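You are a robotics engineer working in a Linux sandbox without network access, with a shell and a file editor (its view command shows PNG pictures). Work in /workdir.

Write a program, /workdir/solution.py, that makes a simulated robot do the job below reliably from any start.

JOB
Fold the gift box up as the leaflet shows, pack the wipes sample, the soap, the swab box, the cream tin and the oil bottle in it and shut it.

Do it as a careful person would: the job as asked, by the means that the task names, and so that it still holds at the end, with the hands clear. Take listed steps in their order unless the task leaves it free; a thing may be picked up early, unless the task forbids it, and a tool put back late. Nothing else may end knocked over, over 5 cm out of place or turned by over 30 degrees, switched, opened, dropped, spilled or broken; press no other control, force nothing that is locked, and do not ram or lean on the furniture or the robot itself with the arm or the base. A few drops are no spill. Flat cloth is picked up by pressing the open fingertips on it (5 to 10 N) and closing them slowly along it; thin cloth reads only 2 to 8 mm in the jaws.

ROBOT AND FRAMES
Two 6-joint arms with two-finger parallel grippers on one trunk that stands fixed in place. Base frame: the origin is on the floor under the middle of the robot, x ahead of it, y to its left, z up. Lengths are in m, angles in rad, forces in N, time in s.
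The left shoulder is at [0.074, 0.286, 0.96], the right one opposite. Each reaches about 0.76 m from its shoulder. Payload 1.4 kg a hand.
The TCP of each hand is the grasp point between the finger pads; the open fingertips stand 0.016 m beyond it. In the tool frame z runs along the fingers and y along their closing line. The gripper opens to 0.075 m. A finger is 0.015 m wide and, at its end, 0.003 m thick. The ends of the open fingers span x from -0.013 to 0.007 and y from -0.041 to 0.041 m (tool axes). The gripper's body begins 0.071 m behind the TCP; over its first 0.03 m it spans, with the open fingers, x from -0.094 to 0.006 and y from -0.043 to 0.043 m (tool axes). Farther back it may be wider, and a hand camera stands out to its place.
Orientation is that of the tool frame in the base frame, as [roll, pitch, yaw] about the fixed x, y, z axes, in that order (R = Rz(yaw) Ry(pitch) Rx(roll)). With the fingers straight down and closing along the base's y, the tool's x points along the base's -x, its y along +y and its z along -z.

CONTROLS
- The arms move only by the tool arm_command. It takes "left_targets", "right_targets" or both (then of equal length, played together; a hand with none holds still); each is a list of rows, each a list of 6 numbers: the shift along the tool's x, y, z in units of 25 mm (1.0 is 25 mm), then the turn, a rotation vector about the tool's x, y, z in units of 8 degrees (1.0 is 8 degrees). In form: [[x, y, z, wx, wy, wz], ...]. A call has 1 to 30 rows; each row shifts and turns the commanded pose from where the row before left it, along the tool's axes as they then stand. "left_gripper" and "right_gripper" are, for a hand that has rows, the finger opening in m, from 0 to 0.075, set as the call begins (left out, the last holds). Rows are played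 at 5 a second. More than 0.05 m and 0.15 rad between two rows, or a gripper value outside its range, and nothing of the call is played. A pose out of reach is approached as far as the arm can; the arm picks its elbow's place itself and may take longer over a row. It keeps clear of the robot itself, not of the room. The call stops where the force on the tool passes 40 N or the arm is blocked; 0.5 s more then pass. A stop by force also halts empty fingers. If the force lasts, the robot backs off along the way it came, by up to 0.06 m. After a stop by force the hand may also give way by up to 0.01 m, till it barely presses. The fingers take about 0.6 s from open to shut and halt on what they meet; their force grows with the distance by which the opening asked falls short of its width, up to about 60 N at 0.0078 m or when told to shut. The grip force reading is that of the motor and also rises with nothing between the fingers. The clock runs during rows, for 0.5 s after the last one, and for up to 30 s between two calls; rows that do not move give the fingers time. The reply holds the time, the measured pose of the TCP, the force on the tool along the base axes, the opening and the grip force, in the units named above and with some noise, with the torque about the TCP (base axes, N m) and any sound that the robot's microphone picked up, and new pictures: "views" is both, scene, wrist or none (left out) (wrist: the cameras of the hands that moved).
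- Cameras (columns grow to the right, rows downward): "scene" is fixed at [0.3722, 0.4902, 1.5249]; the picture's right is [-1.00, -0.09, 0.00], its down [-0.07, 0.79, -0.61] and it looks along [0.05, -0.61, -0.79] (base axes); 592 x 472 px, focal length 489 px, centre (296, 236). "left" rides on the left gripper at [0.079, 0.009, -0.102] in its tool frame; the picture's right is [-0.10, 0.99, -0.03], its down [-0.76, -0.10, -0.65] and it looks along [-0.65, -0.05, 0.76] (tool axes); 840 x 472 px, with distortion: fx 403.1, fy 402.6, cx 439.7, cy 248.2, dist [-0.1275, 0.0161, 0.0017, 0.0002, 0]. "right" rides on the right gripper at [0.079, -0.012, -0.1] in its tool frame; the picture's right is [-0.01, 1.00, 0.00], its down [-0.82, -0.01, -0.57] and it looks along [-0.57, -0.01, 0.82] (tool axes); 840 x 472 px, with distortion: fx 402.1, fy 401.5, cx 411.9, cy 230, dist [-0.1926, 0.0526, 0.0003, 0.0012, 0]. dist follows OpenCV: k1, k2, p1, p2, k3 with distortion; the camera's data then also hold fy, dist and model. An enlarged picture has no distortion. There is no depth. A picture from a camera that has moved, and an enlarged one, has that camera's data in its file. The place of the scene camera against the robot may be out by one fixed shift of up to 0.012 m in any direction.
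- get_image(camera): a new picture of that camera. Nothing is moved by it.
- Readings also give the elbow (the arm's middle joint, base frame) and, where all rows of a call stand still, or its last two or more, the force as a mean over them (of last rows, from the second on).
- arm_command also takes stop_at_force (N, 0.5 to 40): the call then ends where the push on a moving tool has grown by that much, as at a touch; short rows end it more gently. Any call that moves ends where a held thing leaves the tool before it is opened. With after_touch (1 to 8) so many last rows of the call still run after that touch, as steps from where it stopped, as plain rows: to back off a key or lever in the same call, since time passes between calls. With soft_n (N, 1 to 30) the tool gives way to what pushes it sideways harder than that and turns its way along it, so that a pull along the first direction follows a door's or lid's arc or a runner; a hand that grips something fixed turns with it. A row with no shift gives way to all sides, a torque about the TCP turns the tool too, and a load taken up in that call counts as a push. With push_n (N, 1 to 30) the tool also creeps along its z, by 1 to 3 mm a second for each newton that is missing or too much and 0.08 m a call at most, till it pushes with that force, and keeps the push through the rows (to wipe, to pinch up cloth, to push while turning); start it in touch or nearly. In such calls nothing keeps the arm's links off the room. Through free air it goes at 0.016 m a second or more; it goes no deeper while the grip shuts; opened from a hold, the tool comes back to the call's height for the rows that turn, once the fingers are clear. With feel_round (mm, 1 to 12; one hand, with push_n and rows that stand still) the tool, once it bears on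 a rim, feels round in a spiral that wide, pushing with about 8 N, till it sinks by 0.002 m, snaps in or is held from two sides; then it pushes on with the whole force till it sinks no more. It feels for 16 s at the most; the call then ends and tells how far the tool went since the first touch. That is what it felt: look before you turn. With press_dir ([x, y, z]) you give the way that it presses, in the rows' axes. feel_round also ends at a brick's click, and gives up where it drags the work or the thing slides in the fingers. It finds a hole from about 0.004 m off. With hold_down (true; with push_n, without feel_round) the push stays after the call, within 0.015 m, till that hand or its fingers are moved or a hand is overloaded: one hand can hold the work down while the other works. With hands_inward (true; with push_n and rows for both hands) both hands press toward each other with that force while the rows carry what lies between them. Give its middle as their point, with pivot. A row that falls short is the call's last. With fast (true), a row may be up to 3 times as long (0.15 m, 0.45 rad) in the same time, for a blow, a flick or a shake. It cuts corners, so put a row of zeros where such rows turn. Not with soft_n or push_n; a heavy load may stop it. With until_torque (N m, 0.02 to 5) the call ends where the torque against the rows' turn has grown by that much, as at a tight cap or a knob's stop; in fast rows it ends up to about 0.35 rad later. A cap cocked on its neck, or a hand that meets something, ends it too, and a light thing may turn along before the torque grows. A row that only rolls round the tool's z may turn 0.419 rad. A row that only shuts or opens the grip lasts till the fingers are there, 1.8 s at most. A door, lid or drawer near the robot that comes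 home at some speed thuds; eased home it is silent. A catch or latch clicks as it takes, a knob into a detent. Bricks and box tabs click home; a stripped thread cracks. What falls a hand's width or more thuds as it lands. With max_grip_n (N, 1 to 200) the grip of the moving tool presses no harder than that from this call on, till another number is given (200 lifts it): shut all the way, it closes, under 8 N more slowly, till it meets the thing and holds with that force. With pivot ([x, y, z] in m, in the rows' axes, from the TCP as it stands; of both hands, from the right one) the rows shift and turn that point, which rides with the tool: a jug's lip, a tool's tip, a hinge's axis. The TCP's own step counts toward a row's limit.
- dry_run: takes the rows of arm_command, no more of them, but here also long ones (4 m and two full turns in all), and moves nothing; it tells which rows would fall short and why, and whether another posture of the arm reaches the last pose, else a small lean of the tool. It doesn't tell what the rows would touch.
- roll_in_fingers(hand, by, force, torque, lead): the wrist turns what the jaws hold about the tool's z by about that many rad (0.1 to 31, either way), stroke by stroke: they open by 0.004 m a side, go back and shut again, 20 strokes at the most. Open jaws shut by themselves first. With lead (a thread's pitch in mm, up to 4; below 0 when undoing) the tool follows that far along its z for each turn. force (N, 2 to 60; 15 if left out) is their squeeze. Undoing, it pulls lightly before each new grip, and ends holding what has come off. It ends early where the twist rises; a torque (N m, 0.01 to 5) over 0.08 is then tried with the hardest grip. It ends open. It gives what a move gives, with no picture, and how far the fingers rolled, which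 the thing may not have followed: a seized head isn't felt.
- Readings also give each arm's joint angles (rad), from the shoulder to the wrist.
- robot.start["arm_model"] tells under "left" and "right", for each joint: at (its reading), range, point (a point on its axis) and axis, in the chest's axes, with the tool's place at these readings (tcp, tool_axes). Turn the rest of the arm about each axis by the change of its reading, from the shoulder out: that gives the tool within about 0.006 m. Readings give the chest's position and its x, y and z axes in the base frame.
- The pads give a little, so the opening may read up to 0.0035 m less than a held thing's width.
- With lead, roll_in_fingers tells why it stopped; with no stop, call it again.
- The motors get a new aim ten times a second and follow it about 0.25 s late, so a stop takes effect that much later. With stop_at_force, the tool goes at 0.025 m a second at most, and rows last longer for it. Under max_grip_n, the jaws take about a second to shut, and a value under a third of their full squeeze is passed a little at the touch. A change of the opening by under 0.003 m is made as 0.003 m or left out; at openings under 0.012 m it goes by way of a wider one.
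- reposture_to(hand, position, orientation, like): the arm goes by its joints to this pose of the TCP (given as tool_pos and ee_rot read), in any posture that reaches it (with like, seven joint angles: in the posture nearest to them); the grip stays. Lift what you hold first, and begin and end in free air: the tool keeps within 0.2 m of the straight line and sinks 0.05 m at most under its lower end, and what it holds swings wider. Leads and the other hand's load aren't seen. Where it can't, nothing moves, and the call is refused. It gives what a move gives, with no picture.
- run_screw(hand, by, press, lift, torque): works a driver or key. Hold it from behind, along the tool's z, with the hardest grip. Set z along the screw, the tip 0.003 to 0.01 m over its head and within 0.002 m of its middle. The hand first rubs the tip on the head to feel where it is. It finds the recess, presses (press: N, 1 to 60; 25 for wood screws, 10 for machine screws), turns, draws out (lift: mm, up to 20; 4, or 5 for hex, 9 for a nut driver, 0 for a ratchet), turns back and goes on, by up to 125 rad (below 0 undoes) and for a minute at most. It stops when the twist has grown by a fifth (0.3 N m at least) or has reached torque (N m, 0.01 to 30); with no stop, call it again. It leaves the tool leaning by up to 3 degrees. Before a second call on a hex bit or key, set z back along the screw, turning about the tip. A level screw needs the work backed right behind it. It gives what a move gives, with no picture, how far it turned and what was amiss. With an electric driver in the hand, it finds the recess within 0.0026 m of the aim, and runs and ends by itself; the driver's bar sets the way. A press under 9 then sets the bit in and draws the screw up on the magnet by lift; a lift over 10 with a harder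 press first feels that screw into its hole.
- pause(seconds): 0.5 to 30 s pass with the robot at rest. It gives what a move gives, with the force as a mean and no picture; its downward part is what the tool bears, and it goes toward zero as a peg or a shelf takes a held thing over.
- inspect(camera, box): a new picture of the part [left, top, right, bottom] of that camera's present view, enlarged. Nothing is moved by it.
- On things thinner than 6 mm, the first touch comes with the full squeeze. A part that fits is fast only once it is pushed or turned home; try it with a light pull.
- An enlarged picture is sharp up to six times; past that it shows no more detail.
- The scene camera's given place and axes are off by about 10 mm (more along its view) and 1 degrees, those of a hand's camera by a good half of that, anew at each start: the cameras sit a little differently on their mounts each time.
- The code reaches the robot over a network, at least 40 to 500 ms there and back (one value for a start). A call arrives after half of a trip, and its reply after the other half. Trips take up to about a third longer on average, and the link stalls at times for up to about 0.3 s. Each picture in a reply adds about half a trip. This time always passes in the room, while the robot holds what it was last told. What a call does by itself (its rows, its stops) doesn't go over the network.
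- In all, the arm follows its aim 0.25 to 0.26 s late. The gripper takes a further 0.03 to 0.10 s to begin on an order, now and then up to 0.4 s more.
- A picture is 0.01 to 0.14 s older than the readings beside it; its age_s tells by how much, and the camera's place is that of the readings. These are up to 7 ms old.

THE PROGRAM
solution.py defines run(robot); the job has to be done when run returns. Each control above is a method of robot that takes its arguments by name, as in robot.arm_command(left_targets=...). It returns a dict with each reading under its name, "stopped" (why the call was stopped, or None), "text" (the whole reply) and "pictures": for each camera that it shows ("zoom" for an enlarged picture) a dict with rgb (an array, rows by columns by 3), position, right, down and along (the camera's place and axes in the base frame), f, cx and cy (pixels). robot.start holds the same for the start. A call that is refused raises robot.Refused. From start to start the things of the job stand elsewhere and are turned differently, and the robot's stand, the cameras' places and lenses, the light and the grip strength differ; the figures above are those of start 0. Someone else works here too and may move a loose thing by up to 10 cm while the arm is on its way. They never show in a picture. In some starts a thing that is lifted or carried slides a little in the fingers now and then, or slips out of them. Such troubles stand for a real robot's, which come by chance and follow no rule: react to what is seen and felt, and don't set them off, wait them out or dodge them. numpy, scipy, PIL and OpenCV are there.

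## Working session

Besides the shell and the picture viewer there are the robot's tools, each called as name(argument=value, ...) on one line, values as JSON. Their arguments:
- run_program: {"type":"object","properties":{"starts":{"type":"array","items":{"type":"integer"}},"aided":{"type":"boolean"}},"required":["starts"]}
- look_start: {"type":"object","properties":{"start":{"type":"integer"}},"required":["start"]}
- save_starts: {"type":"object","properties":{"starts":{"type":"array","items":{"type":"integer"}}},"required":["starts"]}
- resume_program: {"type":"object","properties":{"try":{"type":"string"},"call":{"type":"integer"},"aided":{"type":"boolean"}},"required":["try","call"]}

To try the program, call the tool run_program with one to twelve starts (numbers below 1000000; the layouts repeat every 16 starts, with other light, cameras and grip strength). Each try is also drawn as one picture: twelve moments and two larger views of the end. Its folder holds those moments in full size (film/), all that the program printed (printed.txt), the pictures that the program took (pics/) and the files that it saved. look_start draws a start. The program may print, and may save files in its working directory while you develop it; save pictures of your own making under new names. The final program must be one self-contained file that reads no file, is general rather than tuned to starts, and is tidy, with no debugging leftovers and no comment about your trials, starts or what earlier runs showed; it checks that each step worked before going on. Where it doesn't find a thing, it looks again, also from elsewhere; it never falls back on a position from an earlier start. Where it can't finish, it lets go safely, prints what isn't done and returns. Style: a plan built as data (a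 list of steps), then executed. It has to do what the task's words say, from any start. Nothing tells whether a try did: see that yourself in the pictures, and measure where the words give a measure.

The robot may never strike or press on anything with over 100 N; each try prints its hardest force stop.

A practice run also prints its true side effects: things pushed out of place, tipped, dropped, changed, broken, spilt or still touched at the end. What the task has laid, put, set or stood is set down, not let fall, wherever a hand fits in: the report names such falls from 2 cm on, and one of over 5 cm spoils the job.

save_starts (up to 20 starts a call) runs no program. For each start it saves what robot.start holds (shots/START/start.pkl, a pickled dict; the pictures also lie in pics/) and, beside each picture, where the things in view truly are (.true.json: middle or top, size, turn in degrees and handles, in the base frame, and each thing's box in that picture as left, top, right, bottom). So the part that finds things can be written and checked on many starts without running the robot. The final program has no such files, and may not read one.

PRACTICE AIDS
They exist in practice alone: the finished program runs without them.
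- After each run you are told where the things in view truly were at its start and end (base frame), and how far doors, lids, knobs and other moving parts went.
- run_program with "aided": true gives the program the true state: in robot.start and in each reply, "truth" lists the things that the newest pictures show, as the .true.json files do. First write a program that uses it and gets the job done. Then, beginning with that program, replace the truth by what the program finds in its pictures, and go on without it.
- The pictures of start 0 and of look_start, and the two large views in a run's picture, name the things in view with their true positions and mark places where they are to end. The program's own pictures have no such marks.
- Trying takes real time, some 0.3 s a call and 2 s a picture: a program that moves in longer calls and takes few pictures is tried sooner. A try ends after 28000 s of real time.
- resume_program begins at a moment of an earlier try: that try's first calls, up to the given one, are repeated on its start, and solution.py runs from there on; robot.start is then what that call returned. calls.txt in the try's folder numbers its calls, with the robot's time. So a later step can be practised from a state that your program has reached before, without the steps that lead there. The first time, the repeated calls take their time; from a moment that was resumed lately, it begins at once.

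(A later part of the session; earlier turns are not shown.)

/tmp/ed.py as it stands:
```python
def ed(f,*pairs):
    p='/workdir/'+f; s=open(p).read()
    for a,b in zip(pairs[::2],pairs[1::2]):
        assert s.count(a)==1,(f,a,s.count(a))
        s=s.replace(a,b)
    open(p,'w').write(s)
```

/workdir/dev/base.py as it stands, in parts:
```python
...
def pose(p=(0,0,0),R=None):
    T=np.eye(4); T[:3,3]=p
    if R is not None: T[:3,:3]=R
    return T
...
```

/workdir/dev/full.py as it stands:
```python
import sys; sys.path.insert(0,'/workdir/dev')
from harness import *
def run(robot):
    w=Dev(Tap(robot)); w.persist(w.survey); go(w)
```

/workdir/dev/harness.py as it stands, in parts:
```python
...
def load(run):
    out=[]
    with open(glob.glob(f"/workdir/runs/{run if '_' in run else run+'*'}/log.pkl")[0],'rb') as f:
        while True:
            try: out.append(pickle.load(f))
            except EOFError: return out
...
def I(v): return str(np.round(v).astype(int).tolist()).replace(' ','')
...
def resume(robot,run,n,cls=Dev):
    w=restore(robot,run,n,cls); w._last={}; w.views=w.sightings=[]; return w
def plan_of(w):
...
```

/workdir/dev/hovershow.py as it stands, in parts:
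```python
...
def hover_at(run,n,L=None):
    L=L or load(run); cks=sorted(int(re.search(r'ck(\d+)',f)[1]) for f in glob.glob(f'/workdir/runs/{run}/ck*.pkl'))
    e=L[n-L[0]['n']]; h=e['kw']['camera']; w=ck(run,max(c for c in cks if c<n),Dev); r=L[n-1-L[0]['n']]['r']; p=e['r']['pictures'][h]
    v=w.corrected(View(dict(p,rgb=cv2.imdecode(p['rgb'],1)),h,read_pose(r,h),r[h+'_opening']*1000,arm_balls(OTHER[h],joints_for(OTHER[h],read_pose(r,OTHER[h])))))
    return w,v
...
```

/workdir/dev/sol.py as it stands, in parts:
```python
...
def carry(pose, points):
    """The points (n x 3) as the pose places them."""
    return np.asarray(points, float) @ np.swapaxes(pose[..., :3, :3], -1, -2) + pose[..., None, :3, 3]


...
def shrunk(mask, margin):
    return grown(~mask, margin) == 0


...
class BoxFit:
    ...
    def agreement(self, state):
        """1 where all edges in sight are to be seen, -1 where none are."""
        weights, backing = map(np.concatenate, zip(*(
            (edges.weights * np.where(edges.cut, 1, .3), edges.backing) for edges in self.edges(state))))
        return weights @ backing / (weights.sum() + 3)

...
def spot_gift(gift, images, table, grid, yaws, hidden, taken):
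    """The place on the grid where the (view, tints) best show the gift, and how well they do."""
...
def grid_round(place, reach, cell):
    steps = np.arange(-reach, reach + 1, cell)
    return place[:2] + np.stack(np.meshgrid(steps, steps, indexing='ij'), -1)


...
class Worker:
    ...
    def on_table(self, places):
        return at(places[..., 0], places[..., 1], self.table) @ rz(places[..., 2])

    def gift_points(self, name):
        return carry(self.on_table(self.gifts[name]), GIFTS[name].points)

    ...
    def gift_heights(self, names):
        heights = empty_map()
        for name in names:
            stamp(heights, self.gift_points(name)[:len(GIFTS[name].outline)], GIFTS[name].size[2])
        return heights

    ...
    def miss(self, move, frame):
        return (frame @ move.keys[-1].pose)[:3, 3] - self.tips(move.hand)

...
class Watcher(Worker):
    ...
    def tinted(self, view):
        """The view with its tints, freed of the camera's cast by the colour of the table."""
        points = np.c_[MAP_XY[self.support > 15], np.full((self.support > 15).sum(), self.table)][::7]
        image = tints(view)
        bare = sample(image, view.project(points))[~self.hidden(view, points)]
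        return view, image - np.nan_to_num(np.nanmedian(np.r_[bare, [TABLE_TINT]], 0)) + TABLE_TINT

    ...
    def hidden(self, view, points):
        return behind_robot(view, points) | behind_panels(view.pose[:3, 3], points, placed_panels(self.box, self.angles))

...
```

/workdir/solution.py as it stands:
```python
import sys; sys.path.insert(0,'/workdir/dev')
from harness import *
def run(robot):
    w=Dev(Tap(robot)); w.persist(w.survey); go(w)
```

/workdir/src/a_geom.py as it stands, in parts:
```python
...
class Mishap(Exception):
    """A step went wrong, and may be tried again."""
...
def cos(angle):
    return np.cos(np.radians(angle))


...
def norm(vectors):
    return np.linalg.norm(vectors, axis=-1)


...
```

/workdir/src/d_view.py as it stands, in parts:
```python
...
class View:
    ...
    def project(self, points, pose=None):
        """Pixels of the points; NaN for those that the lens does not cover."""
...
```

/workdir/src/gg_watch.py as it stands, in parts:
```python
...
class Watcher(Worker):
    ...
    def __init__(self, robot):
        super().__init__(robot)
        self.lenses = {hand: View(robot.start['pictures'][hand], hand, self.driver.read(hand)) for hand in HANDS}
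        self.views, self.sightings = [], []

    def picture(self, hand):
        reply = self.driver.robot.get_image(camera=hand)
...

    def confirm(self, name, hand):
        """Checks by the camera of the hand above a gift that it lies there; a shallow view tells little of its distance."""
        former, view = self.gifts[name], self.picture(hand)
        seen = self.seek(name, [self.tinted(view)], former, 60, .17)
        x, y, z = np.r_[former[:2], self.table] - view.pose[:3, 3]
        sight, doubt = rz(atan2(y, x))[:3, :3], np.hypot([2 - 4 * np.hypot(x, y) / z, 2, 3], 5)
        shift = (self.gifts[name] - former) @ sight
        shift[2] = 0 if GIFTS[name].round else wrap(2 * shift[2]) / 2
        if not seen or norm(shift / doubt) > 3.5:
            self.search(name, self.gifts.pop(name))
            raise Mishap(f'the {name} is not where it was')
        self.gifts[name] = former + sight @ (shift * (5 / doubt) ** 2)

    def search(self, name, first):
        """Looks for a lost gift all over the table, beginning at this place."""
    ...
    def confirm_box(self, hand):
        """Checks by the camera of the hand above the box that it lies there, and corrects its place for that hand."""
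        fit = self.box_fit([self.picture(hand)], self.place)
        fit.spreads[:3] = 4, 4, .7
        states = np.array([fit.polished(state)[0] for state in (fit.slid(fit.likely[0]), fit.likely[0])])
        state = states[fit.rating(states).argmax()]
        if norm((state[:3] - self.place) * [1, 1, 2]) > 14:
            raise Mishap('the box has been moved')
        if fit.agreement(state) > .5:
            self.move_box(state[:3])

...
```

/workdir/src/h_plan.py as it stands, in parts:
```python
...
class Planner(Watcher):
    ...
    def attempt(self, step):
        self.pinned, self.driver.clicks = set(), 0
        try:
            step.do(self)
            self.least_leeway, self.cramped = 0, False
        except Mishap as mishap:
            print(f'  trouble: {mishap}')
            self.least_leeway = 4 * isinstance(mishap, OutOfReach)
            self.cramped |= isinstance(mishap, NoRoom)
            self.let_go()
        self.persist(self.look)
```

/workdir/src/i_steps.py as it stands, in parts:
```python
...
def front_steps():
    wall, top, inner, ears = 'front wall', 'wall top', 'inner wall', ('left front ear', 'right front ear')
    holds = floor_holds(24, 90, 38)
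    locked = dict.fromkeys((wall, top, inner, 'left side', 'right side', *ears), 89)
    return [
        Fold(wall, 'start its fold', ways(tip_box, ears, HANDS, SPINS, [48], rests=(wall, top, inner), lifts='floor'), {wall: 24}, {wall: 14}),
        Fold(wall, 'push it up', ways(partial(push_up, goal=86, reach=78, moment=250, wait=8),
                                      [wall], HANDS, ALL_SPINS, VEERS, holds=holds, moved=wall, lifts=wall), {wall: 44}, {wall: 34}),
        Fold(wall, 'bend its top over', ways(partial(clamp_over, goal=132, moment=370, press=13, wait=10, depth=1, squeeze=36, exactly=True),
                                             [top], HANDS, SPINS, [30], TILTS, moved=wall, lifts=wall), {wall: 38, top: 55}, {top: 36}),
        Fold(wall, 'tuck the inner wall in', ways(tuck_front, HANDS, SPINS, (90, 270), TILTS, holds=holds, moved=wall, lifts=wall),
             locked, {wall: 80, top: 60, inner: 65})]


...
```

View /tmp/a.png

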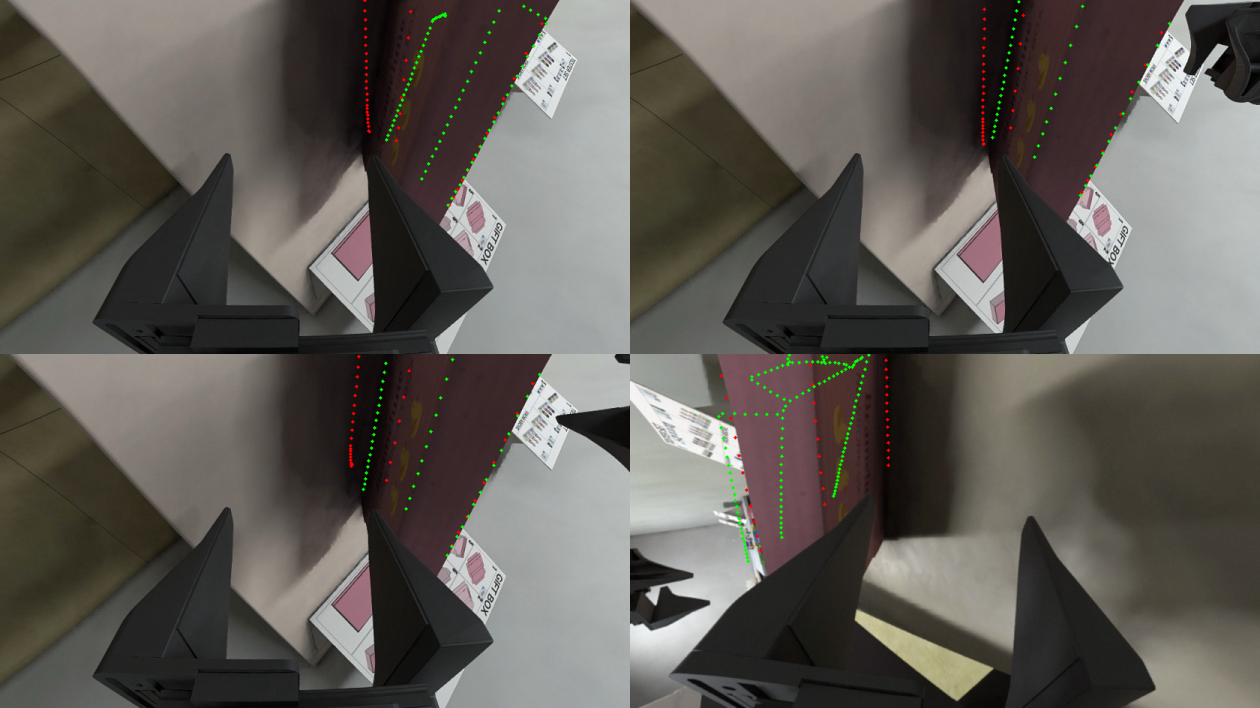

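```bash
cd /workdir && cat > /tmp/t.py <<'E'
import sys; sys.path.insert(0,'/workdir/dev')
from hovershow import *
run='082_start73'; L=load(run); ims=[]
for a in (146,175):
    n=next(e['n'] for e in L if e['n']>a and e['name']=='get_image'); w,v=hover_at(run,n,L); name='cream tin'
    im=np.uint8(v.rgb)[...,::-1].copy(); old=w.gifts[name]
    taken = np.maximum(w.fixed, w.gift_heights(w.gifts.keys() - {name})) > 0
    print(n,I(old),'hidden',w.hidden(v,w.gift_points(name)).mean(),spot_gift(GIFTS[name],[w.tinted(v)],w.table,grid_round(old,66,1.5),[0],w.hidden,shrunk(taken,5)|(w.support<-30)),I(v.pose[:3,3]))
    u=v.project(carry(w.on_table(old),GIFTS[name].points)).reshape(2,-1,2)
    if np.isfinite(u).all(): cv2.polylines(im,np.int32(u),True,(0,255,0),1)
    ims.append(cv2.resize(im,None,fx=.75,fy=.75,interpolation=cv2.INTER_AREA))
cv2.imwrite('/tmp/a.png',np.hstack(ims))
E
python /tmp/t.py; grep -n "def behind_robot" -B22 -A14 src/d_view.py
```

```text
151 [184,135,0] hidden 1.0 (array([145.2,  88.3,   0. ]), np.float32(0.023605485)) [136,120,926]
180 [185,135,0] hidden 1.0 (array([145.7,  88.3,   0. ]), np.float32(0.023055308)) [135,119,927]
```

View /tmp/a.png

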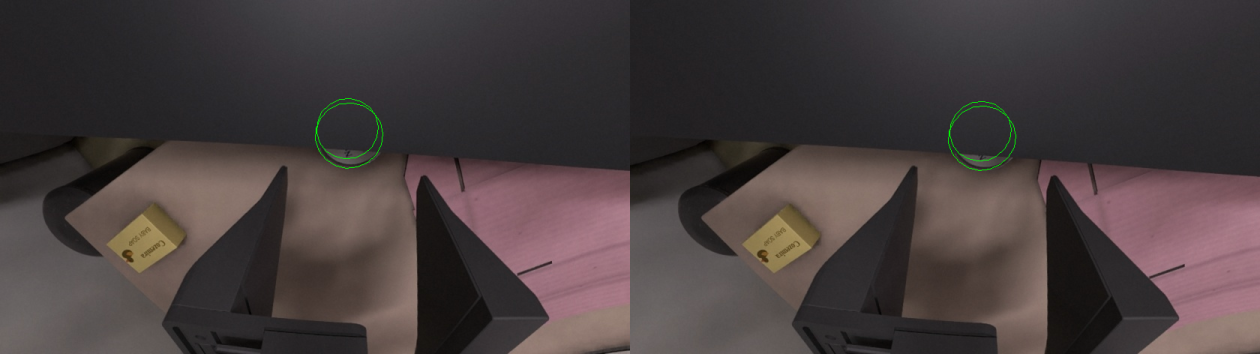

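```bash
cd /workdir && cat src/f_ops.py
```

```text
# ---------------------------------------------------------------- knacks
# A knack is a list of moves in the box's frame. `spin` (0 or 180) tells which way round the hand is.

@dataclass
class Key:
    """A pose of the hand and the load that it exerts; the force acts at `point`, else between the fingertips."""
    pose: np.ndarray
    force: tuple = (0, 0, 0)
    moment: tuple = (0, 0, 0)
    point: tuple = None

    def placed(self, frame):
        lever = np.zeros(3) if self.point is None else self.point - self.pose[:3, 3]
        return Key(frame @ self.pose, frame[:3, :3] @ self.force, frame[:3, :3] @ (self.moment + np.cross(lever, self.force)))


@dataclass
class Move:
    """Keys for one call, left out where `unless` says so. Afterward the opening lies within `holds` and `check` is met.

    The move may `arrive` from afar, end `exactly` in free air, hold `loosely`, end early where the card `snaps` over,
    or end in a grip that `locates` the box.
    """
    hand: str
    frame: np.ndarray
    keys: list
    opening: float = None
    squeeze: float = 200
    stride: float = 20
    swing: float = 5.7
    wait: float = 0
    holds: tuple = None
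    loosely: bool = False
    exactly: bool = False
    snaps: bool = False
    locates: bool = False
    arrive: bool = False
    unless: callable = None
    check: callable = None
    together: 'Move' = None

    def __post_init__(self):
        self.keys, self.frame = [key.placed(self.frame) for key in self.keys], at()


def down(force):
    return 0, 0, -force


def inward(moment):
    """The moment that folds a panel, in the frame of its crease."""
    return 0, -moment, 0


def ramp(value, full):
    return float(np.clip(value / full, 0, 1))


def arrive(hand, frame, pose, opening):
    return Move(hand, frame, [Key(pose)], opening, arrive=True)


def reach_in(hand, pose, opening, start=52, exactly=False):
    """Moves that bring the hand to a pose along its fingers, slowly at the end."""
    keys = [Key(at(z=z)) for z in (38, 28, 20, 13, 7, 3, 0) + (0, 0, 0) * exactly]
    return [arrive(hand, pose, at(z=start), opening), Move(hand, pose, keys, exactly=exactly)]


def along_crease(name, x, y):
    """Where along a panel's crease this point of the flat blank lies."""
    return carry(FROM_CREASE[name], [[x, y, 0]])[0, 1]


def breadth(name, angles=FLAT):
    """How far a panel reaches from its crease, with all that is in line with it."""
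    names = [name]
    for other in FLAT:
        if PANELS[other].parent in names and angles[other] < 25:
            names.append(other)
    return max(carry(FROM_CREASE[name], PANEL_POINTS[other])[:, 0].max() for other in names)


def resistance(bend):
    """The share of its greatest moment with which a crease resists."""
    return np.interp(bend, [0, 15, 45, 90], [0, 1, .85, .6])


def nip_ear(angles, ear, hand, spin):
    """Bends a flat ear up: one fingertip stands behind its crease, the other finger rolls its edge up."""
    behind, press, top = 11, 21, 34
    span = behind + breadth(ear)
    frame = crease(ear, angles) @ at(y=along_crease(ear, np.sign(PANELS[ear].hinge[0]) * (148 if 'back' in ear else 142), 0))
    stand = (-behind, 0, HALF_BOARD)

    def key(lean, opening, rise=0, force=0, moment=0):
        pose = at(z=rise) @ at(*stand) @ ry(lean) @ at(opening / 2 + 1) @ rz(spin)
        return Key(pose, (-.27 * force, 0, -force), inward(moment), stand)

    landing = ((13, 0), (6, 0), (2.5, 0), (0, 2), (0, 6), (0, 11), (0, 16), (0, press))
    return [
        arrive(hand, frame, key(3, span + 5, 35).pose, span + 5),
        Move(hand, frame, [key(3.6, span + 5, *step) for step in landing]),
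        Move(hand, frame, [key(3.6, span - 2, 0, press)] * 6, opening=0, squeeze=16),
        Move(hand, frame, [key(-lean, span - 2, 0, press, 120 * ramp(lean, 15)) for lean in (8, 16, 24, top)], swing=1.2, holds=(45, 72)),
        Move(hand, frame, [key(-top, span - 2, *step) for step in (*landing[::-1], (45, 0))], opening=75)]


def lever_side(angles, ear, hand, spin, tilt, top=64):
    """Starts a side wall's fold, holding its raised ear by the edges."""
    side = PANELS[ear].parent
    frame = crease(side) @ at(y=along_crease(side, 0, np.sign(PANELS[ear].hinge[1]) * (35 + breadth(ear))))

    def key(angle, load=0, out=0):
        pose = at(z=5 * ramp(angle, 16)) @ ry(-angle) @ at(23.3, 0, 3.3 + abs(tilt) / 9 + out) @ rz(spin) @ rx(-tilt)
        return Key(pose, down(.5 * load), inward(220 * load))

    rest = .4 * top
    return [
        *reach_in(hand, frame @ key(0, 0, -1.5).pose, 56),
        Move(hand, frame, [key(0)] * 5, opening=0, squeeze=22, holds=(33, 44)),
        Move(hand, frame, [key(angle, ramp(angle + 4, 20)) for angle in np.linspace(0, top, 13)], swing=3, wait=4),
        Move(hand, frame, [key(top + (rest - top) * ease, 1 - ease) for ease in np.linspace(.2, 1, 5)]),
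        Move(hand, frame, [key(rest)] * 3 + [key(rest, 0, 22), key(0, 0, 22), key(0, 0, 55)], opening=54)]


def clamp_over(angles, name, hand, spin, lean, tilt, goal, moment, press, wait, depth=10, squeeze=55, exactly=False):
    """Straddles a half-raised panel, shuts the fingers on its faces and leans it inward."""
    frame = crease(name, angles)
    raised = atan2(frame[2, 0], frame[2, 2])
    frame, start = frame @ ry(raised), angles[name] + raised
    lean = min(lean, 90 - start)
    outer = breadth(name) * cos(lean + start) + 9
    depth = max(depth, ((outer + 3) * sin(lean) + 1.5 - frame[2, 3]) / cos(lean) + abs(tilt) / 9)
    grip = breadth(name) * (1 - sin(lean + start)) + depth
    inner = depth * cos(lean + start) / sin(lean + start) - 11
    astride = ry(lean) @ at((outer + inner) / 2, 0, depth) @ rz(spin) @ rx(-tilt)

    def key(angle, share=1, out=0):
        load = share * resistance(angle - start)
        return Key(ry(-angle) @ at(grip + out) @ ry(90) @ rz(spin) @ rx(-tilt), down(press * load), inward(moment * load), (0, 0, 0))

    return [
        *reach_in(hand, frame @ astride, outer - inner, breadth(name) + 15, exactly),
        Move(hand, frame, [key(90 - lean, 0)] * (9 if exactly else 4) + [key(90 - lean)], opening=0, squeeze=squeeze, stride=4, holds=(.8, 9)),
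        Move(hand, frame, [key(angle) for angle in np.linspace(90 - lean, goal, 12)], wait=wait, loosely=True),
        Move(hand, frame, [key(goal - 30 * ease, 1 - ease) for ease in (.25, .5, .75, 1)], loosely=True),
        Move(hand, frame, [key(goal - 30, 0)] * 2 + [key(goal - 30, 0, 60)], opening=25)]


def sweep_over(angles, name, hand, spin, tilt, goal, wait):
    """Creases a half-raised panel of the lid: one fingertip stands on the lid, the other lays the panel over."""
    frame, stand = crease(name), np.array([-50, 0, HALF_BOARD])

    def step(angle, loads, wait=0, lead=0):
        x, _, z = carry(ry(-angle), [[27, 0, -HALF_BOARD]])[0] - stand
        opening = np.hypot(x, z) - 1
        pose = at(*stand) @ ry(-atan2(z, x)) @ at(opening / 2 + 1, 0, abs(tilt) / 9) @ rz(spin) @ rx(-tilt)
        return Move(hand, frame, [Key(at(z=rise) @ pose, (-lead, 0, -force)) for rise, force in loads], opening, stride=10, wait=wait)

    above = step(30, [(crease(name, angles)[2, 3] + 55, 0)])
    return [
        arrive(hand, at(), above.keys[0].pose, above.opening),
        step(30, [(7, 0), (2, 0), (0, 3), (0, 18)]),
        *(step(angle, [(0, 18)], lead=4) for angle in (55, 70, 84, 97, 110, 123, 138)),
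        step(goal, [(0, 18)] * 2, wait, 2),
        step(125, [(0, 8)] * 2),
        step(80, [(0, 3), (0, 0), (above.keys[0].pose[2, 3], 0)])]


def leaning(heading, lean, spin):
    """The hand's turn when it leans toward this heading."""
    return rz(heading) @ ry(lean) @ rz(spin)


def hold_down(hand, spot, stance, press=16):
    """Presses on a spot of the box with shut fingers; the last move ends this."""
    frame = at(*spot)
    keys = [Key(at(z=rise) @ stance, down(force)) for rise, force in
            ((17, 0), (7, 0), (2, 0), (0, 3), (0, 8), (0, (8 + press) / 2), (0, press))]
    above = stance @ at(z=75)
    return [arrive(hand, frame, above, 0), Move(hand, frame, keys), Move(hand, frame, [keys[4], keys[2], Key(above)])]


def ear_grip(angles, ear, spin, angle, spare):
    """The pose, in the frame of its crease, of a hand that holds an ear from above, `spare` farther out than need be."""
    upright = rx(-90 * np.sign(crease(ear, angles)[2, 1])) @ rz(90 + spin)
    reach, depth = (24, 7) if upright[0, 1] < 0 else (35, 4)
    return ry(-angle) @ at(reach + spare) @ upright @ at(z=spare / 2 - depth)


def twist_ear(angles, ear, hand, spin, goal=158, wait=16, press=3):
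    """Takes the ear of a standing side by its faces, from above, and turns it inward."""
    frame, start = crease(ear, angles), angles[ear]

    def key(angle, load=0, rise=0):
        pose = ear_grip(angles, ear, spin, angle, 10) @ at(z=rise)
        return Key(pose, -frame[2, :3] * press * load, inward(130 * load), (0, 0, 0))

    back = max(start, .62 * goal) if goal > start else goal + 15
    return [
        *reach_in(hand, frame @ key(start).pose, 26),
        Move(hand, frame, [key(start)] * 3, opening=0, squeeze=40, holds=(.8, 6)),
        Move(hand, frame, [key(angle, ramp(angle - start, 20)) for angle in np.linspace(start, goal, 20)], swing=8.3, wait=wait, loosely=True),
        Move(hand, frame, [key(goal + (back - goal) * ease, 1 - ease) for ease in np.linspace(.125, 1, 8)], swing=8.3, loosely=True),
        Move(hand, frame, [key(back)] * 2 + [key(back, 0, 55)], opening=22)]


def tip_box(angles, ear, hand, spin, top, wait=4):
    """Starts the fold of the front or back wall: holding an ear, it tips the box over that wall's crease."""
    hinge = crease('front wall' if 'front' in ear else 'back wall')
    grip = inv(hinge) @ crease(ear, angles) @ ear_grip(angles, ear, spin, angles[ear], 0)
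    square = {**angles, PANELS[ear].parent: 85}
    held = inv(hinge) @ crease(ear, square) @ ear_grip(square, ear, spin, 85, 0)

    def key(angle, load):
        return Key(ry(angle) @ blend(grip, held, ramp(angle, 30)), down(9 * load), inward(-330 * load), (0, held[1, 3], 0))

    return [
        *reach_in(hand, hinge @ grip, 26),
        Move(hand, hinge, [Key(grip)] * 3, opening=0, holds=(.8, 6)),
        Move(hand, hinge, [key(angle, ramp(angle + 4, 20)) for angle in np.linspace(0, top, 13)], swing=4, wait=wait),
        Move(hand, hinge, [key(top * (1 - ease), max(0, 1 - 2 * ease)) for ease in np.linspace(.1, 1, 10)], swing=4),
        Move(hand, hinge, [Key(grip)] * 2 + [Key(grip @ at(z=55))], opening=22)]


SHUT_FINGERS = np.array([(side * np.interp(z, FINGER_HEIGHTS, FINGER_THICKNESS), 6 - share * finger_width(z), z)
                         for z in range(0, 70, 2) for side in (-1, 1) for share in np.linspace(0, 1, 7)])


def push_on(angles, name, reach, stance, moment):
    """The key at which the shut fingers fold a panel by its outer face, their tips that far from its crease."""
    face = crease(name, angles) @ ry(-angles[name])
    cloud = SHUT_FINGERS @ (face[:3, :3].T @ stance[:3, :3]).T + [reach, 0, 0]
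    cloud = cloud[(cloud[:, 0] > 0) & (cloud[:, 0] < breadth(name, angles))]
    touch = cloud[cloud[:, 2].argmax()]
    tip, point = carry(face, [[reach, 0, -HALF_BOARD - touch[2]], [*touch[:2], -HALF_BOARD]])
    pose = at(*tip) @ stance @ at(z=max(0, 9 - tip[2]) / stance[2, 2])
    return Key(pose, face[:3, 2] * moment / max(touch[0], .8 * reach), point=point)


def push_up(angles, name, hand, spin, veer, goal, reach, moment, wait):
    """Gets shut fingers under a wall and pushes it up, while the floor is held down."""
    heading = PANELS[name].heading + veer

    def key(angle, share):
        return push_on({**angles, name: angle}, name, reach, leaning(heading, 45, spin), moment * share * resistance(angle - angles[name]))

    keys = [key(angle, 1) for angle in np.linspace(np.clip(angles[name] - 8, 8, 60), goal, 20)]
    entry = at(*rz(heading)[:3, 0] * 55) @ keys[0].pose
    back = [key(goal * (1 - .6 * ease), max(0, 1 - 1.3 * ease)) for ease in (.2, .4, .6, .8, 1)]
    return [
        arrive(hand, at(), at(z=60) @ entry, 0),
        Move(hand, at(), [Key(at(z=6) @ entry), *keys], wait=wait),
        Move(hand, at(), back + [Key(at(*crease(name)[:2, 0] * out, rise) @ back[-1].pose) for out, rise in ((15, 0), (50, 40))])]


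def shut_lid(angles, hand, spin, tilt):
    """One finger pushes the lid over; the other gets behind the back wall and backs the box while the flap is tucked."""
    def key(wall, lid, moment=0, lean=45, backing=0, rise=0):
        face = crease('lid', {**FLAT, 'back wall': wall}) @ ry(-lid)
        tip = carry(face, [[66, 0, -HALF_BOARD - rise]])[0]
        return Key(at(*tip) @ leaning(90, lean, 0) @ at(38.5) @ rz(spin) @ rx(-tilt), face[:3, 2] * moment / 66 - [0, backing, 0], point=tip)

    start, backing = angles['back wall'], flap_moment(angles, FLAP_TUCKED) / 27
    entry = key(start - 14, angles['lid'])
    move = partial(Move, hand, at(), stride=8)
    return [
        arrive(hand, at(), at(0, 70, 50) @ entry.pose, 75),
        move([entry] + [key(start + (90 - start) * share, angles['lid'] + 6 * share, 110 * share) for share in (0, .33, .67, 1)]
             + [key(90, lid, moment, backing=.7) for lid, moment in ((20, 300), (35, 270), (50, 240)) if lid > angles['lid'] + 10]
             + [key(90, 61, 200, 38)], wait=3),
        move([key(90, 61, 180, 38, backing)]),
        move([key(90, 71, 250, 33, backing), key(90, 81, 400, 27, backing)], stride=5, wait=.6),
        move([key(90, 83, 400, 26)]),
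        move([key(90, 90, 450, 18), key(90, 90, 900, 15)], wait=20),
        move([key(90, 90, 200, 15), key(90, 90, 0, 12, rise=10), key(90, 90, 0, 12, rise=80)], stride=20)]


FLAP_TUCKED = 114


def flap_moment(angles, angle):
    return float(np.clip(4 * (angle - angles['flap']), 0, 165))


def tuck_flap(angles, hand, veer):
    """Steadies the front wall while the lid comes over, then bends the flap and leads it down inside that wall."""
    def key(lid, flap):
        return push_on({**FLAT, 'back wall': 90, 'lid': lid, 'flap': flap}, 'flap', 25, leaning(veer - 90, 25, 90), flap_moment(angles, flap))

    keys = [key(61, flap) for flap in np.linspace(min(angles['flap'], 90) - 20, FLAP_TUCKED, 6)]
    inside = key(80, FLAP_TUCKED)
    return [
        *hold_down(hand, (0, -49, 52), leaning(veer - 90, 50, 90), 13),
        Move(hand, at(), [Key(keys[0].pose @ at(z=30)), keys[0]]),
        Move(hand, at(), keys[1:], stride=8),
        Move(hand, at(), keys[-1:], exactly=True),
        Move(hand, at(), [key(71, FLAP_TUCKED), inside], stride=5),
        Move(hand, at(), [Key(at(0, -14, 2) @ inside.pose), Key(at(0, -60, 70) @ inside.pose)])]


def latched(job):
    return job.driver.clicks > 1


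def seat_tabs(hand, spin, tilt):
    """Presses on the inner edge of the front wall's top, and again beside that if the tabs have not clicked home."""
    def key(rise, force=0, along=0):
        return Key(at(-6.5, along, 48 + rise) @ rx(-tilt) @ rz(spin), (-.12 * force, 0, -force))

    move = partial(Move, hand, crease('front wall'), stride=10)
    return [
        arrive(hand, crease('front wall'), key(25).pose, 0),
        move([key(10)] * 3, exactly=True),
        move([key(4), key(0), key(0, 3), key(0, 22)], wait=5),
        *(move([key(0, 3, last), key(12, 0, last), key(12, 0, along), key(4, 0, along), key(0, 3, along), key(0, 24, along)],
               wait=4, unless=latched) for last, along in ((0, 20), (20, -20))),
        move([key(0, 3), key(20), key(50)], stride=16)]


def tuck_front(angles, hand, spin, last_spin, tilt):
    """Rolls the front wall up and over the ears, pinches the inner wall to it and strokes the tabs into their slots.

    The wall must not be pushed past upright: it would turn the ears in, and they would prop the inner wall.
    """
    def key(inside, height, opening=10, lean=0, push=0, press=0):
        tip = (-inside, 0, height)
        return Key(at(*tip) @ ry(lean) @ at(opening / 2) @ rz(spin) @ rx(-tilt), (-push, 0, -press), point=tip)

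    def below(height):
        return lambda job: job.tips(hand)[2] < job.table + height

    move = partial(Move, hand, crease('front wall'), stride=8, loosely=True)
    wide = 45 if angles['wall top'] + angles['inner wall'] < 85 else 60
    raising = [key(26 - out, 71 - out / 5, wide, 46, 3 * ramp(45 - out, 40)) for out in (65, 55, 45, 35, 25, 15, 7, 0)]
    low, high = key(8, 4), key(8, 24)
    stroke = [move([key(8, 12)] * 2 + [key(8, 24, press=-4)] * 2 + [high], 13, unless=latched),
              move([high] * 4, 0, unless=latched),
              move([high] * 2, 6.5, unless=latched),
              move([key(8, 24, press=12)] + [key(8, 14, press=25)] * 8 + [key(8, 14)], unless=latched)]
    return [
        arrive(hand, crease('front wall'), key(-70, 90, wide, 46).pose, wide),
        move([key(-55, 58, wide, 46)] * 3, stride=20, exactly=True),
        move(raising),
        move([key(31, 64, 45, 37, 1.5, 1.5), key(36, 55, 45, 27, .5, 4)], 45, swing=4),
        move([key(38, 45, 45, 20, -1, 7), key(38, 37, 45, 16, -1, 11)], stride=4, wait=1, check=below(42)),
        move([key(36, 30, 40, 13, -2, 10)], 40, stride=3, snaps=True),
        *(move([key(36, 30, 40, 13, -2, press)], stride=3, wait=1.5, unless=below(19), snaps=True) for press in np.arange(12, 22, 1.2)),
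        move([key(28, 15, 35, 10, 0, 6)] * 3, 34, 50, check=below(19)),
        move([key(25, 13, 28, 8, 0, 5)] * 3, 27, 50),
        move([key(19, 11, 21, 5, 0, 4)] * 3, 18, 50, holds=(7, 29)),
        move([key(26, 11, 28, 4, 0, 4)] * 2 + [key(26, 4, 28, 2, 0, 5)] * 3, 28),
        move([key(16, 4, 18, 1, 0, 2)] * 2 + [low] * 4, 0, wait=1.5, holds=(6, 12), locates=True),
        *stroke * 3,
        move([key(8, 14)] * 2 + [key(8, 62)], 18, stride=20),
        *seat_tabs(hand, last_spin, tilt * cos(spin))]


def slide_box(angles, wall, hand, spin, tilt, way):
    """Takes a standing wall from above and slides the box through the poses of the way."""
    grip = crease(wall) @ at(-3.4 * (wall == 'front wall'), 0, 26) @ rz(spin) @ rx(-tilt)
    astride = at(*crease(wall)[:2, 0] * 38 * cos(angles[wall])) @ grip
    return [
        *reach_in(hand, astride, 30),
        Move(hand, grip, [Key(at())] * 3, opening=0, squeeze=25, stride=5, holds=(.8, 14)),
        Move(hand, at(), [Key(pose @ grip) for pose in [*way, way[-1]]], stride=16, swing=4),
        Move(hand, way[-1] @ astride, [Key(at())] * 2 + [Key(at(z=55))], opening=30)]


def drag_blank(hand, y, spin, way):
    """Presses the open fingertips on the flat blank and drags it through the poses of the way."""
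    stand = at(0, y, 2 * HALF_BOARD) @ rz(spin)
    pull = 3 * way[-1][:3, 3] / max(norm(way[-1][:3, 3]), 1) + down(6)
    return [
        *reach_in(hand, stand, 75),
        Move(hand, at(), [Key(stand, down(3)), Key(stand, down(6))] + [Key(pose @ stand, pull) for pose in [*way, way[-1]]], stride=12),
        Move(hand, way[-1] @ stand, [Key(at(), down(3)), Key(at()), Key(at(z=55))])]


def grasp_of(gift, spin, tilt, step):
    """The hand's pose at a gift; one open fingertip stands `step` higher than the other."""
    lean = np.degrees(np.arcsin(step / (gift.size[1] + 22)))
    return at(z=5 + abs(tilt) / 9 + abs(step) / 4) @ rz(90 + spin) @ ry(lean) @ rx(-tilt)


def take(gift, hand, spin, tilt, step):
    grasp, width = grasp_of(gift, spin, tilt, step), gift.size[1]
    return [
        *reach_in(hand, grasp, width + 22),
        Move(hand, at(), [Key(grasp)] * 5, opening=0, squeeze=8, holds=(width - 8, width + 5)),
        Move(hand, at(), [Key(at(z=65) @ grasp)], holds=(width - 8, width + 5))]


def put(gift, hand, spin, tilt, step=0, frame=at()):
    grasp, width = grasp_of(gift, spin, tilt, step), gift.size[1]
    return [
        Move(hand, frame, [Key(at(z=65) @ grasp)], holds=(width - 8, width + 5), arrive=True),
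        Move(hand, frame, [Key(at(z=z) @ grasp) for z in (30, 18, 9, 4, 1)] + [Key(grasp, down(1.5))], holds=(width - 8, width + 5)),
        Move(hand, frame, [Key(grasp)] * 3 + [Key(at(z=70) @ grasp)], opening=width + 6)]
```

```bash
cd /workdir && cat dev/benddepth.py; python dev/benddepth.py '082*'; dev/step '082_start45' 'fw bend' 12 2
```

```text
"""benddepth RUNGLOB: where the deepest fingertip corner stood against the wall top's crease when the clamp shut"""
import sys; sys.path.insert(0,'/workdir/dev')
from harness import *
for run in sorted(sum((glob.glob('runs/'+g) for g in sys.argv[1:]),[])):
    run=run[5:]
    try: L=load(run); w=ck(run,None,Dev); w.fix
    except Exception as e: continue
    T=dict(w.truth0); out=[]; pend=None
    for e in L:
        for t in e['r'].get('truth') or []: T[t['name']]=dict(t,_n=e['n'])
        if e['name']!='arm_command': continue
        h='left' if 'left_targets' in e['kw'] else 'right'; r=e['r']; A={k:T[v]['now'] if v in T else 0 for k,v in TRUE.items()}
        if e['kw'].get('max_grip_n')==36:
            B=at(z=w.table)@w.fix@true_place(T); H=inv(B@crease('wall top',A)@ry(-A['wall top']))@w.arms[h].true_pose(read_pose(r,h))
            c=carry(H,[[0,-6,0],[0,6,0]]); pend=f"{h[0]} {c[:,0].min():.1f}/{c[:,0].mean():.1f} n{c[:,2].mean():.1f} fw{A['front wall']:.0f},wt{A['wall top']:.0f}"
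        elif pend and e['kw'].get(h+'_gripper')==.025:
            out.append(pend+f" -> {A['front wall']:.0f},{A['wall top']:.0f},{A['inner wall']:.0f}"); pend=None
    if out: print(run,' | '.join(out))
082_start33 l -0.3/1.2 n-0.1 fw32,wt25 -> 46,45,1
082_start35 l -2.5/-1.0 n-1.0 fw38,wt22 -> 36,54,1
082_start36 l -2.8/-1.3 n-2.9 fw44,wt14 -> 44,50,2
082_start38 l -4.3/-4.3 n-2.9 fw49,wt10 -> 43,48,-0
082_start45 l -8.5/-7.0 n-1.9 fw51,wt9 -> 61,19,-0 | l 0.5/0.5 n1.3 fw55,wt17 -> 47,48,1
082_start46 r -8.0/-6.5 n-4.0 fw13,wt53 -> 31,53,1
082_start47 l -4.1/-2.5 n-0.6 fw48,wt11 -> 39,53,1
082_start45
 way left [0,-103,30] z [3,-5,8] y [10,1,-2] q [9,43,3,43,-30,31]
 hover [-0.6 -1.5 0.1]
 471 1 l d[0,0,-1] 0deg F[1,1,0] o32.8 g0
 472 2 l d[2,1,-5] 0deg F[-1,0,-10] o2.6 g37 fw=51 wt=9 [417,194,751,159,0]
 475 3 l d[-6,8,6] 2deg F[-1,-5,-14] o4.4 g36 fw=98 wt=36 ls=71 lfe=122 rs=75 rfe=132 [431,213,751,156,0]
 476 4 l d[-7,-2,8] 3deg F[0,-1,-8] o3.1 g33 fw=85 wt=20 iw=-1 lfe=94 rfe=90
 477 5 l d[4,1,-6] 0deg F[0,0,1] o25.0 g1 fw=61 wt=19 iw=-0 [417,187,751,158,0]
 look 483 2 0.89 UNSURE err [0,0,-1] wt=-4
 look 489 4 0.90 UNSURE err [1,0,0] wt=-6
S 466-489 fw bend [403,185,158] fw=58 wt=13 ls=72 rs=77 FAILED
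082_start45
 way left [0,-87,41] z [0,-3,9] y [10,0,0] q [-1,48,-11,57,-15,27]
 hover [-0.9 -2.6 0. ]
 496 1 l d[1,0,0] 0deg F[0,1,0] o19.5 g0 fw=56
 497 2 l d[0,1,-1] 0deg F[-1,0,0] o2.6 g36 fw=55 wt=17 [416,183,751,158,0]
 500 3 l d[2,2,-9] 1deg F[1,0,-7] o2.6 g36 fw=44 wt=83 iw=5 [412,178,751,159,0]
 501 4 l d[2,2,-5] 0deg F[-1,-1,-1] o2.6 g37 fw=47 wt=53 iw=2 [411,175,751,158,0]
 502 5 l d[1,0,-7] 0deg F[-1,0,0] o25.5 g0 wt=48
 look 508 2 0.87 err [0,1,0] fw=5
S 489-508 fw bend [396,173,158] fw=52 wt=44
```

```bash
cd /workdir && cat > /tmp/e.py <<'E'
import sys; sys.path.insert(0,'/workdir/dev')
from ed import ed
ed('src/f_ops.py',"frame[2, 3]) / cos(lean) + abs(tilt) / 9)","frame[2, 3]) / cos(lean)) + abs(tilt) / 9")
ed('src/i_steps.py',"depth=1, squeeze=36","depth=2.5, squeeze=36")
ed('src/gg_watch.py',"""        self.views, self.sightings = [], []

    def picture""","""        self.views, self.sightings, self.missed = [], [], {}

    def picture""",
"""    def confirm(self, name, hand):""",'''    def newly_missed(self, name, place):
        """Notes that a glance has missed a thing; that counts for nothing where a closer search has found it since the last miss."""
        former, self.missed[name] = self.missed.get(name, np.inf), place
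        return norm((place - former)[:2]) > 14

    def confirm(self, name, hand):''',
"""        if not seen or norm(shift / doubt) > 3.5:
            self.search(name, self.gifts.pop(name))
            raise Mishap(f'the {name} is not where it was')
        self.gifts[name] = former + sight @ (shift * (5 / doubt) ** 2)
""","""        seen = seen and norm(shift / doubt) < 3.5
        if not seen and self.newly_missed(name, former):
            self.search(name, self.gifts.pop(name))
            raise Mishap(f'the {name} is not where it was')
        self.gifts[name] = former + seen * sight @ (shift * (5 / doubt) ** 2)
""",
"""        if norm((state[:3] - self.place) * [1, 1, 2]) > 14:
            raise Mishap('the box has been moved')
        if fit.agreement(state) > .5:
""","""        seen = norm((state[:3] - self.place) * [1, 1, 2]) < 14
        if not seen and self.newly_missed('box', self.place):
            raise Mishap('the box has been moved')
        if seen and fit.agreement(state) > .5:
""")
ed('src/h_plan.py',"""            self.least_leeway, self.cramped = 0, False""","""            self.least_leeway, self.cramped, self.missed = 0, False, {}""")
ed('dev/harness.py',"w._last={}; w.views","w._last={}; w.missed={}; w.views")
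E
python /tmp/e.py; dev/build; cat dev/mock.py; cat src/a_geom.py | sed -n 1,45p
```

```text
"""planning only: python mock.py RUN[@call] ..."""
import sys; sys.path.insert(0,'/workdir/dev')
from harness import *
import harness
OUT=[]; sol.print=lambda t:OUT.append(t) if t.startswith('  ') else None
class Dry(Planner):
    def do(s,m,frame):
        for p in (m,m.together):
            if p: s.driver.commanded[p.hand]=s.rows_of(p,frame)[-1]
    def travel(s,hand,goal,*a,**k): s.driver.commanded[hand]=hand_pose(hand,goal)
    def look(s):
        if len(s.expected)==2 and all('ear' in k for k in s.expected):
            h=min(HANDS,key=lambda h:s.driver.commanded[h][2,3]); y=(inv(s.box)@s.driver.commanded[h])[1,3]; s.expected={k:17 for k in s.expected if ('back' in k)==(y>0)}
        s.angles.update(s.expected); s.expected={}; s.park(); s.move_box(s.place+s.chance.normal(0,[5,5,2]))
    def confirm(s,*a): pass
    def confirm_box(s,*a): pass
    def let_go(s): pass
    def slide_for(s,*a):
        try: m,way=super().slide_for(*a)
        except Mishap as e:
            L=e.__traceback__.tb_next.tb_frame.f_locals; pl=L['places'].reshape(-1,3); fr=L['free'].ravel(); o=L['order']; idx=np.nonzero(fr)[0][::3]; good=idx[in_batches(a[0],L['frames'][idx])>1.5]
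            rg=lambda p:f'{len(p)}'+(I(p.min(0))+I(p.max(0)) if len(p) else '')
            OUT.append(f" at{I(s.place)} free {fr.sum()} start grips {L['usable'].reshape(len(L['usable']),-1)[:,0]*1} reach {rg(pl[o])} good {rg(pl[good])}"); raise
        OUT.append('>'+I(place_of(way[-1]))); return m,way
    def put_aside(s,name,k,**kw): a=s.gifts[name]; super().put_aside(name,k,**kw); OUT.append(' '+name[:3]+(f'PIN{len(s.grasps(name))}'+I(a) if name in s.pinned else I(s.gifts[name][:2])))
    def uncover(s,name):
        try: return super().uncover(name)
        except Mishap: OUT.append(f' gift{I(s.gifts[name])} box{I(s.place)} {len(s.grasps(name,s.fixed_relief()))} pin{s.pinned}'); raise
    def attempt(s,step): OUT.append('|'+SH.get(step.part,step.part[:5])); super().attempt(step)
def fresh(r,cls):
    w=ck(*r.split('@'),cls=cls)
    if not hasattr(w,'gifts'):
        w.expected={}; w.pinned=set()
        for v in w.views+list(w.lenses.values()): v.opening=75; v.cast=np.zeros(3,np.float32); v.other_arm=arm_balls(OTHER[v.hand],PARKED[OTHER[v.hand]])
    f=f'/tmp/map_{r}.pkl'
    if os.path.exists(f) and os.path.getmtime(f)>os.path.getmtime('/workdir/src/e_room.py'): w.support,w.fixed,w.gifts=pickle.load(open(f,'rb'))
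    elif '@' not in r: w.map_table(); pickle.dump((w.support,w.fixed,w.gifts),open(f,'wb'))
    w.least_leeway=0; w.cramped=False; w.trims={h:np.zeros(3) for h in HANDS}
    return w
if __name__=='__main__':
  for r in sys.argv[1:]:
    w=fresh(r,Dry); w.park(); OUT[:]=[r,I(w.place)]; t=time.time()
    try: OUT.append(str(execute(w,plan_of(w))))
    except Lost: OUT.append('LOST')
    print(''.join(OUT),f'{time.time()-t:.0f}s',__import__('resource').getrusage(0).ru_maxrss//1000,flush=True)
"""Folds the gift box, packs the five gifts into it and shuts it.

Lengths are in mm, angles in degrees, forces in N and moments in N mm. Poses are 4 x 4 matrices;
most functions also take stacks of them.
"""
import re
from contextlib import suppress
from dataclasses import dataclass, replace
from functools import partial
from itertools import product, takewhile

import cv2
import numpy as np
from scipy.optimize import least_squares
from scipy.sparse import csr_matrix
from scipy.sparse.csgraph import dijkstra
from scipy.spatial.transform import Rotation

HANDS = ('left', 'right')
SPINS, ALL_SPINS = (0, 180), (0, 90, 180, 270)
OTHER = {'left': 'right', 'right': 'left'}


class Mishap(Exception):
    """A step went wrong, and may be tried again."""


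class OutOfReach(Mishap):
    """An arm could not follow its path."""


class Lost(Exception):
    """The job cannot go on."""


class NoRoom(Mishap):
    """No place of the box allows a step."""


# ---------------------------------------------------------------- poses

def at(x=0., y=0., z=0.):
    pose = np.tile(np.eye(4), np.broadcast(x, y, z).shape + (1, 1))
    pose[..., 0, 3], pose[..., 1, 3], pose[..., 2, 3] = x, y, z
    return pose
```

```bash
cd /workdir && python dev/showmap.py 082_start73; ls runs/082_start73/*.pkl | head -3; ls runs/082_start73/film | head -3; (time python dev/mock.py 082_start73) 2>&1 | cut -c1-150 | tail -70
```

```text
082_start73 5 9.256126642227173
runs/082_start73/ck146.pkl
runs/082_start73/ck175.pkl
runs/082_start73/ck204.pkl
00_0s.png
01_20s.png
02_48s.png
082_start73[229,371,117]|ls>[269,331,117] oil[348,596] wip[509,226] swa[546,129] cre[233,48]|ls|ls|rs>[294,231,82]|rs wip[262,586]|rs|right|left |lbe>

real	1m53.887s
user	1m58.329s
sys	0m0.890s
```

View /tmp/map.png

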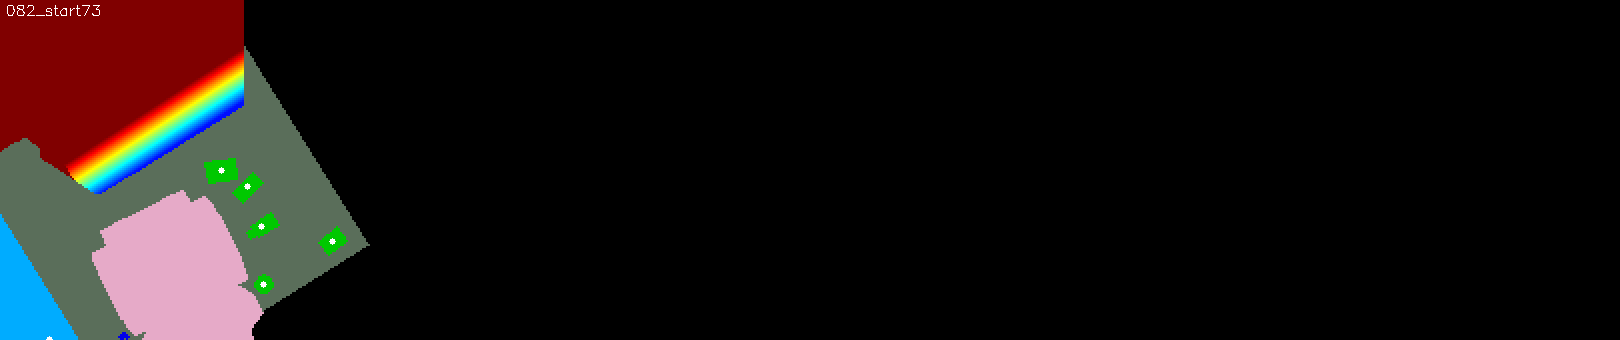

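```bash
cd /workdir; cp dev/full.py solution.py; df -h /workdir | tail -1; du -sh runs
```

```text
/dev/vda        252G   15G   67G  19% /
13G	runs
```

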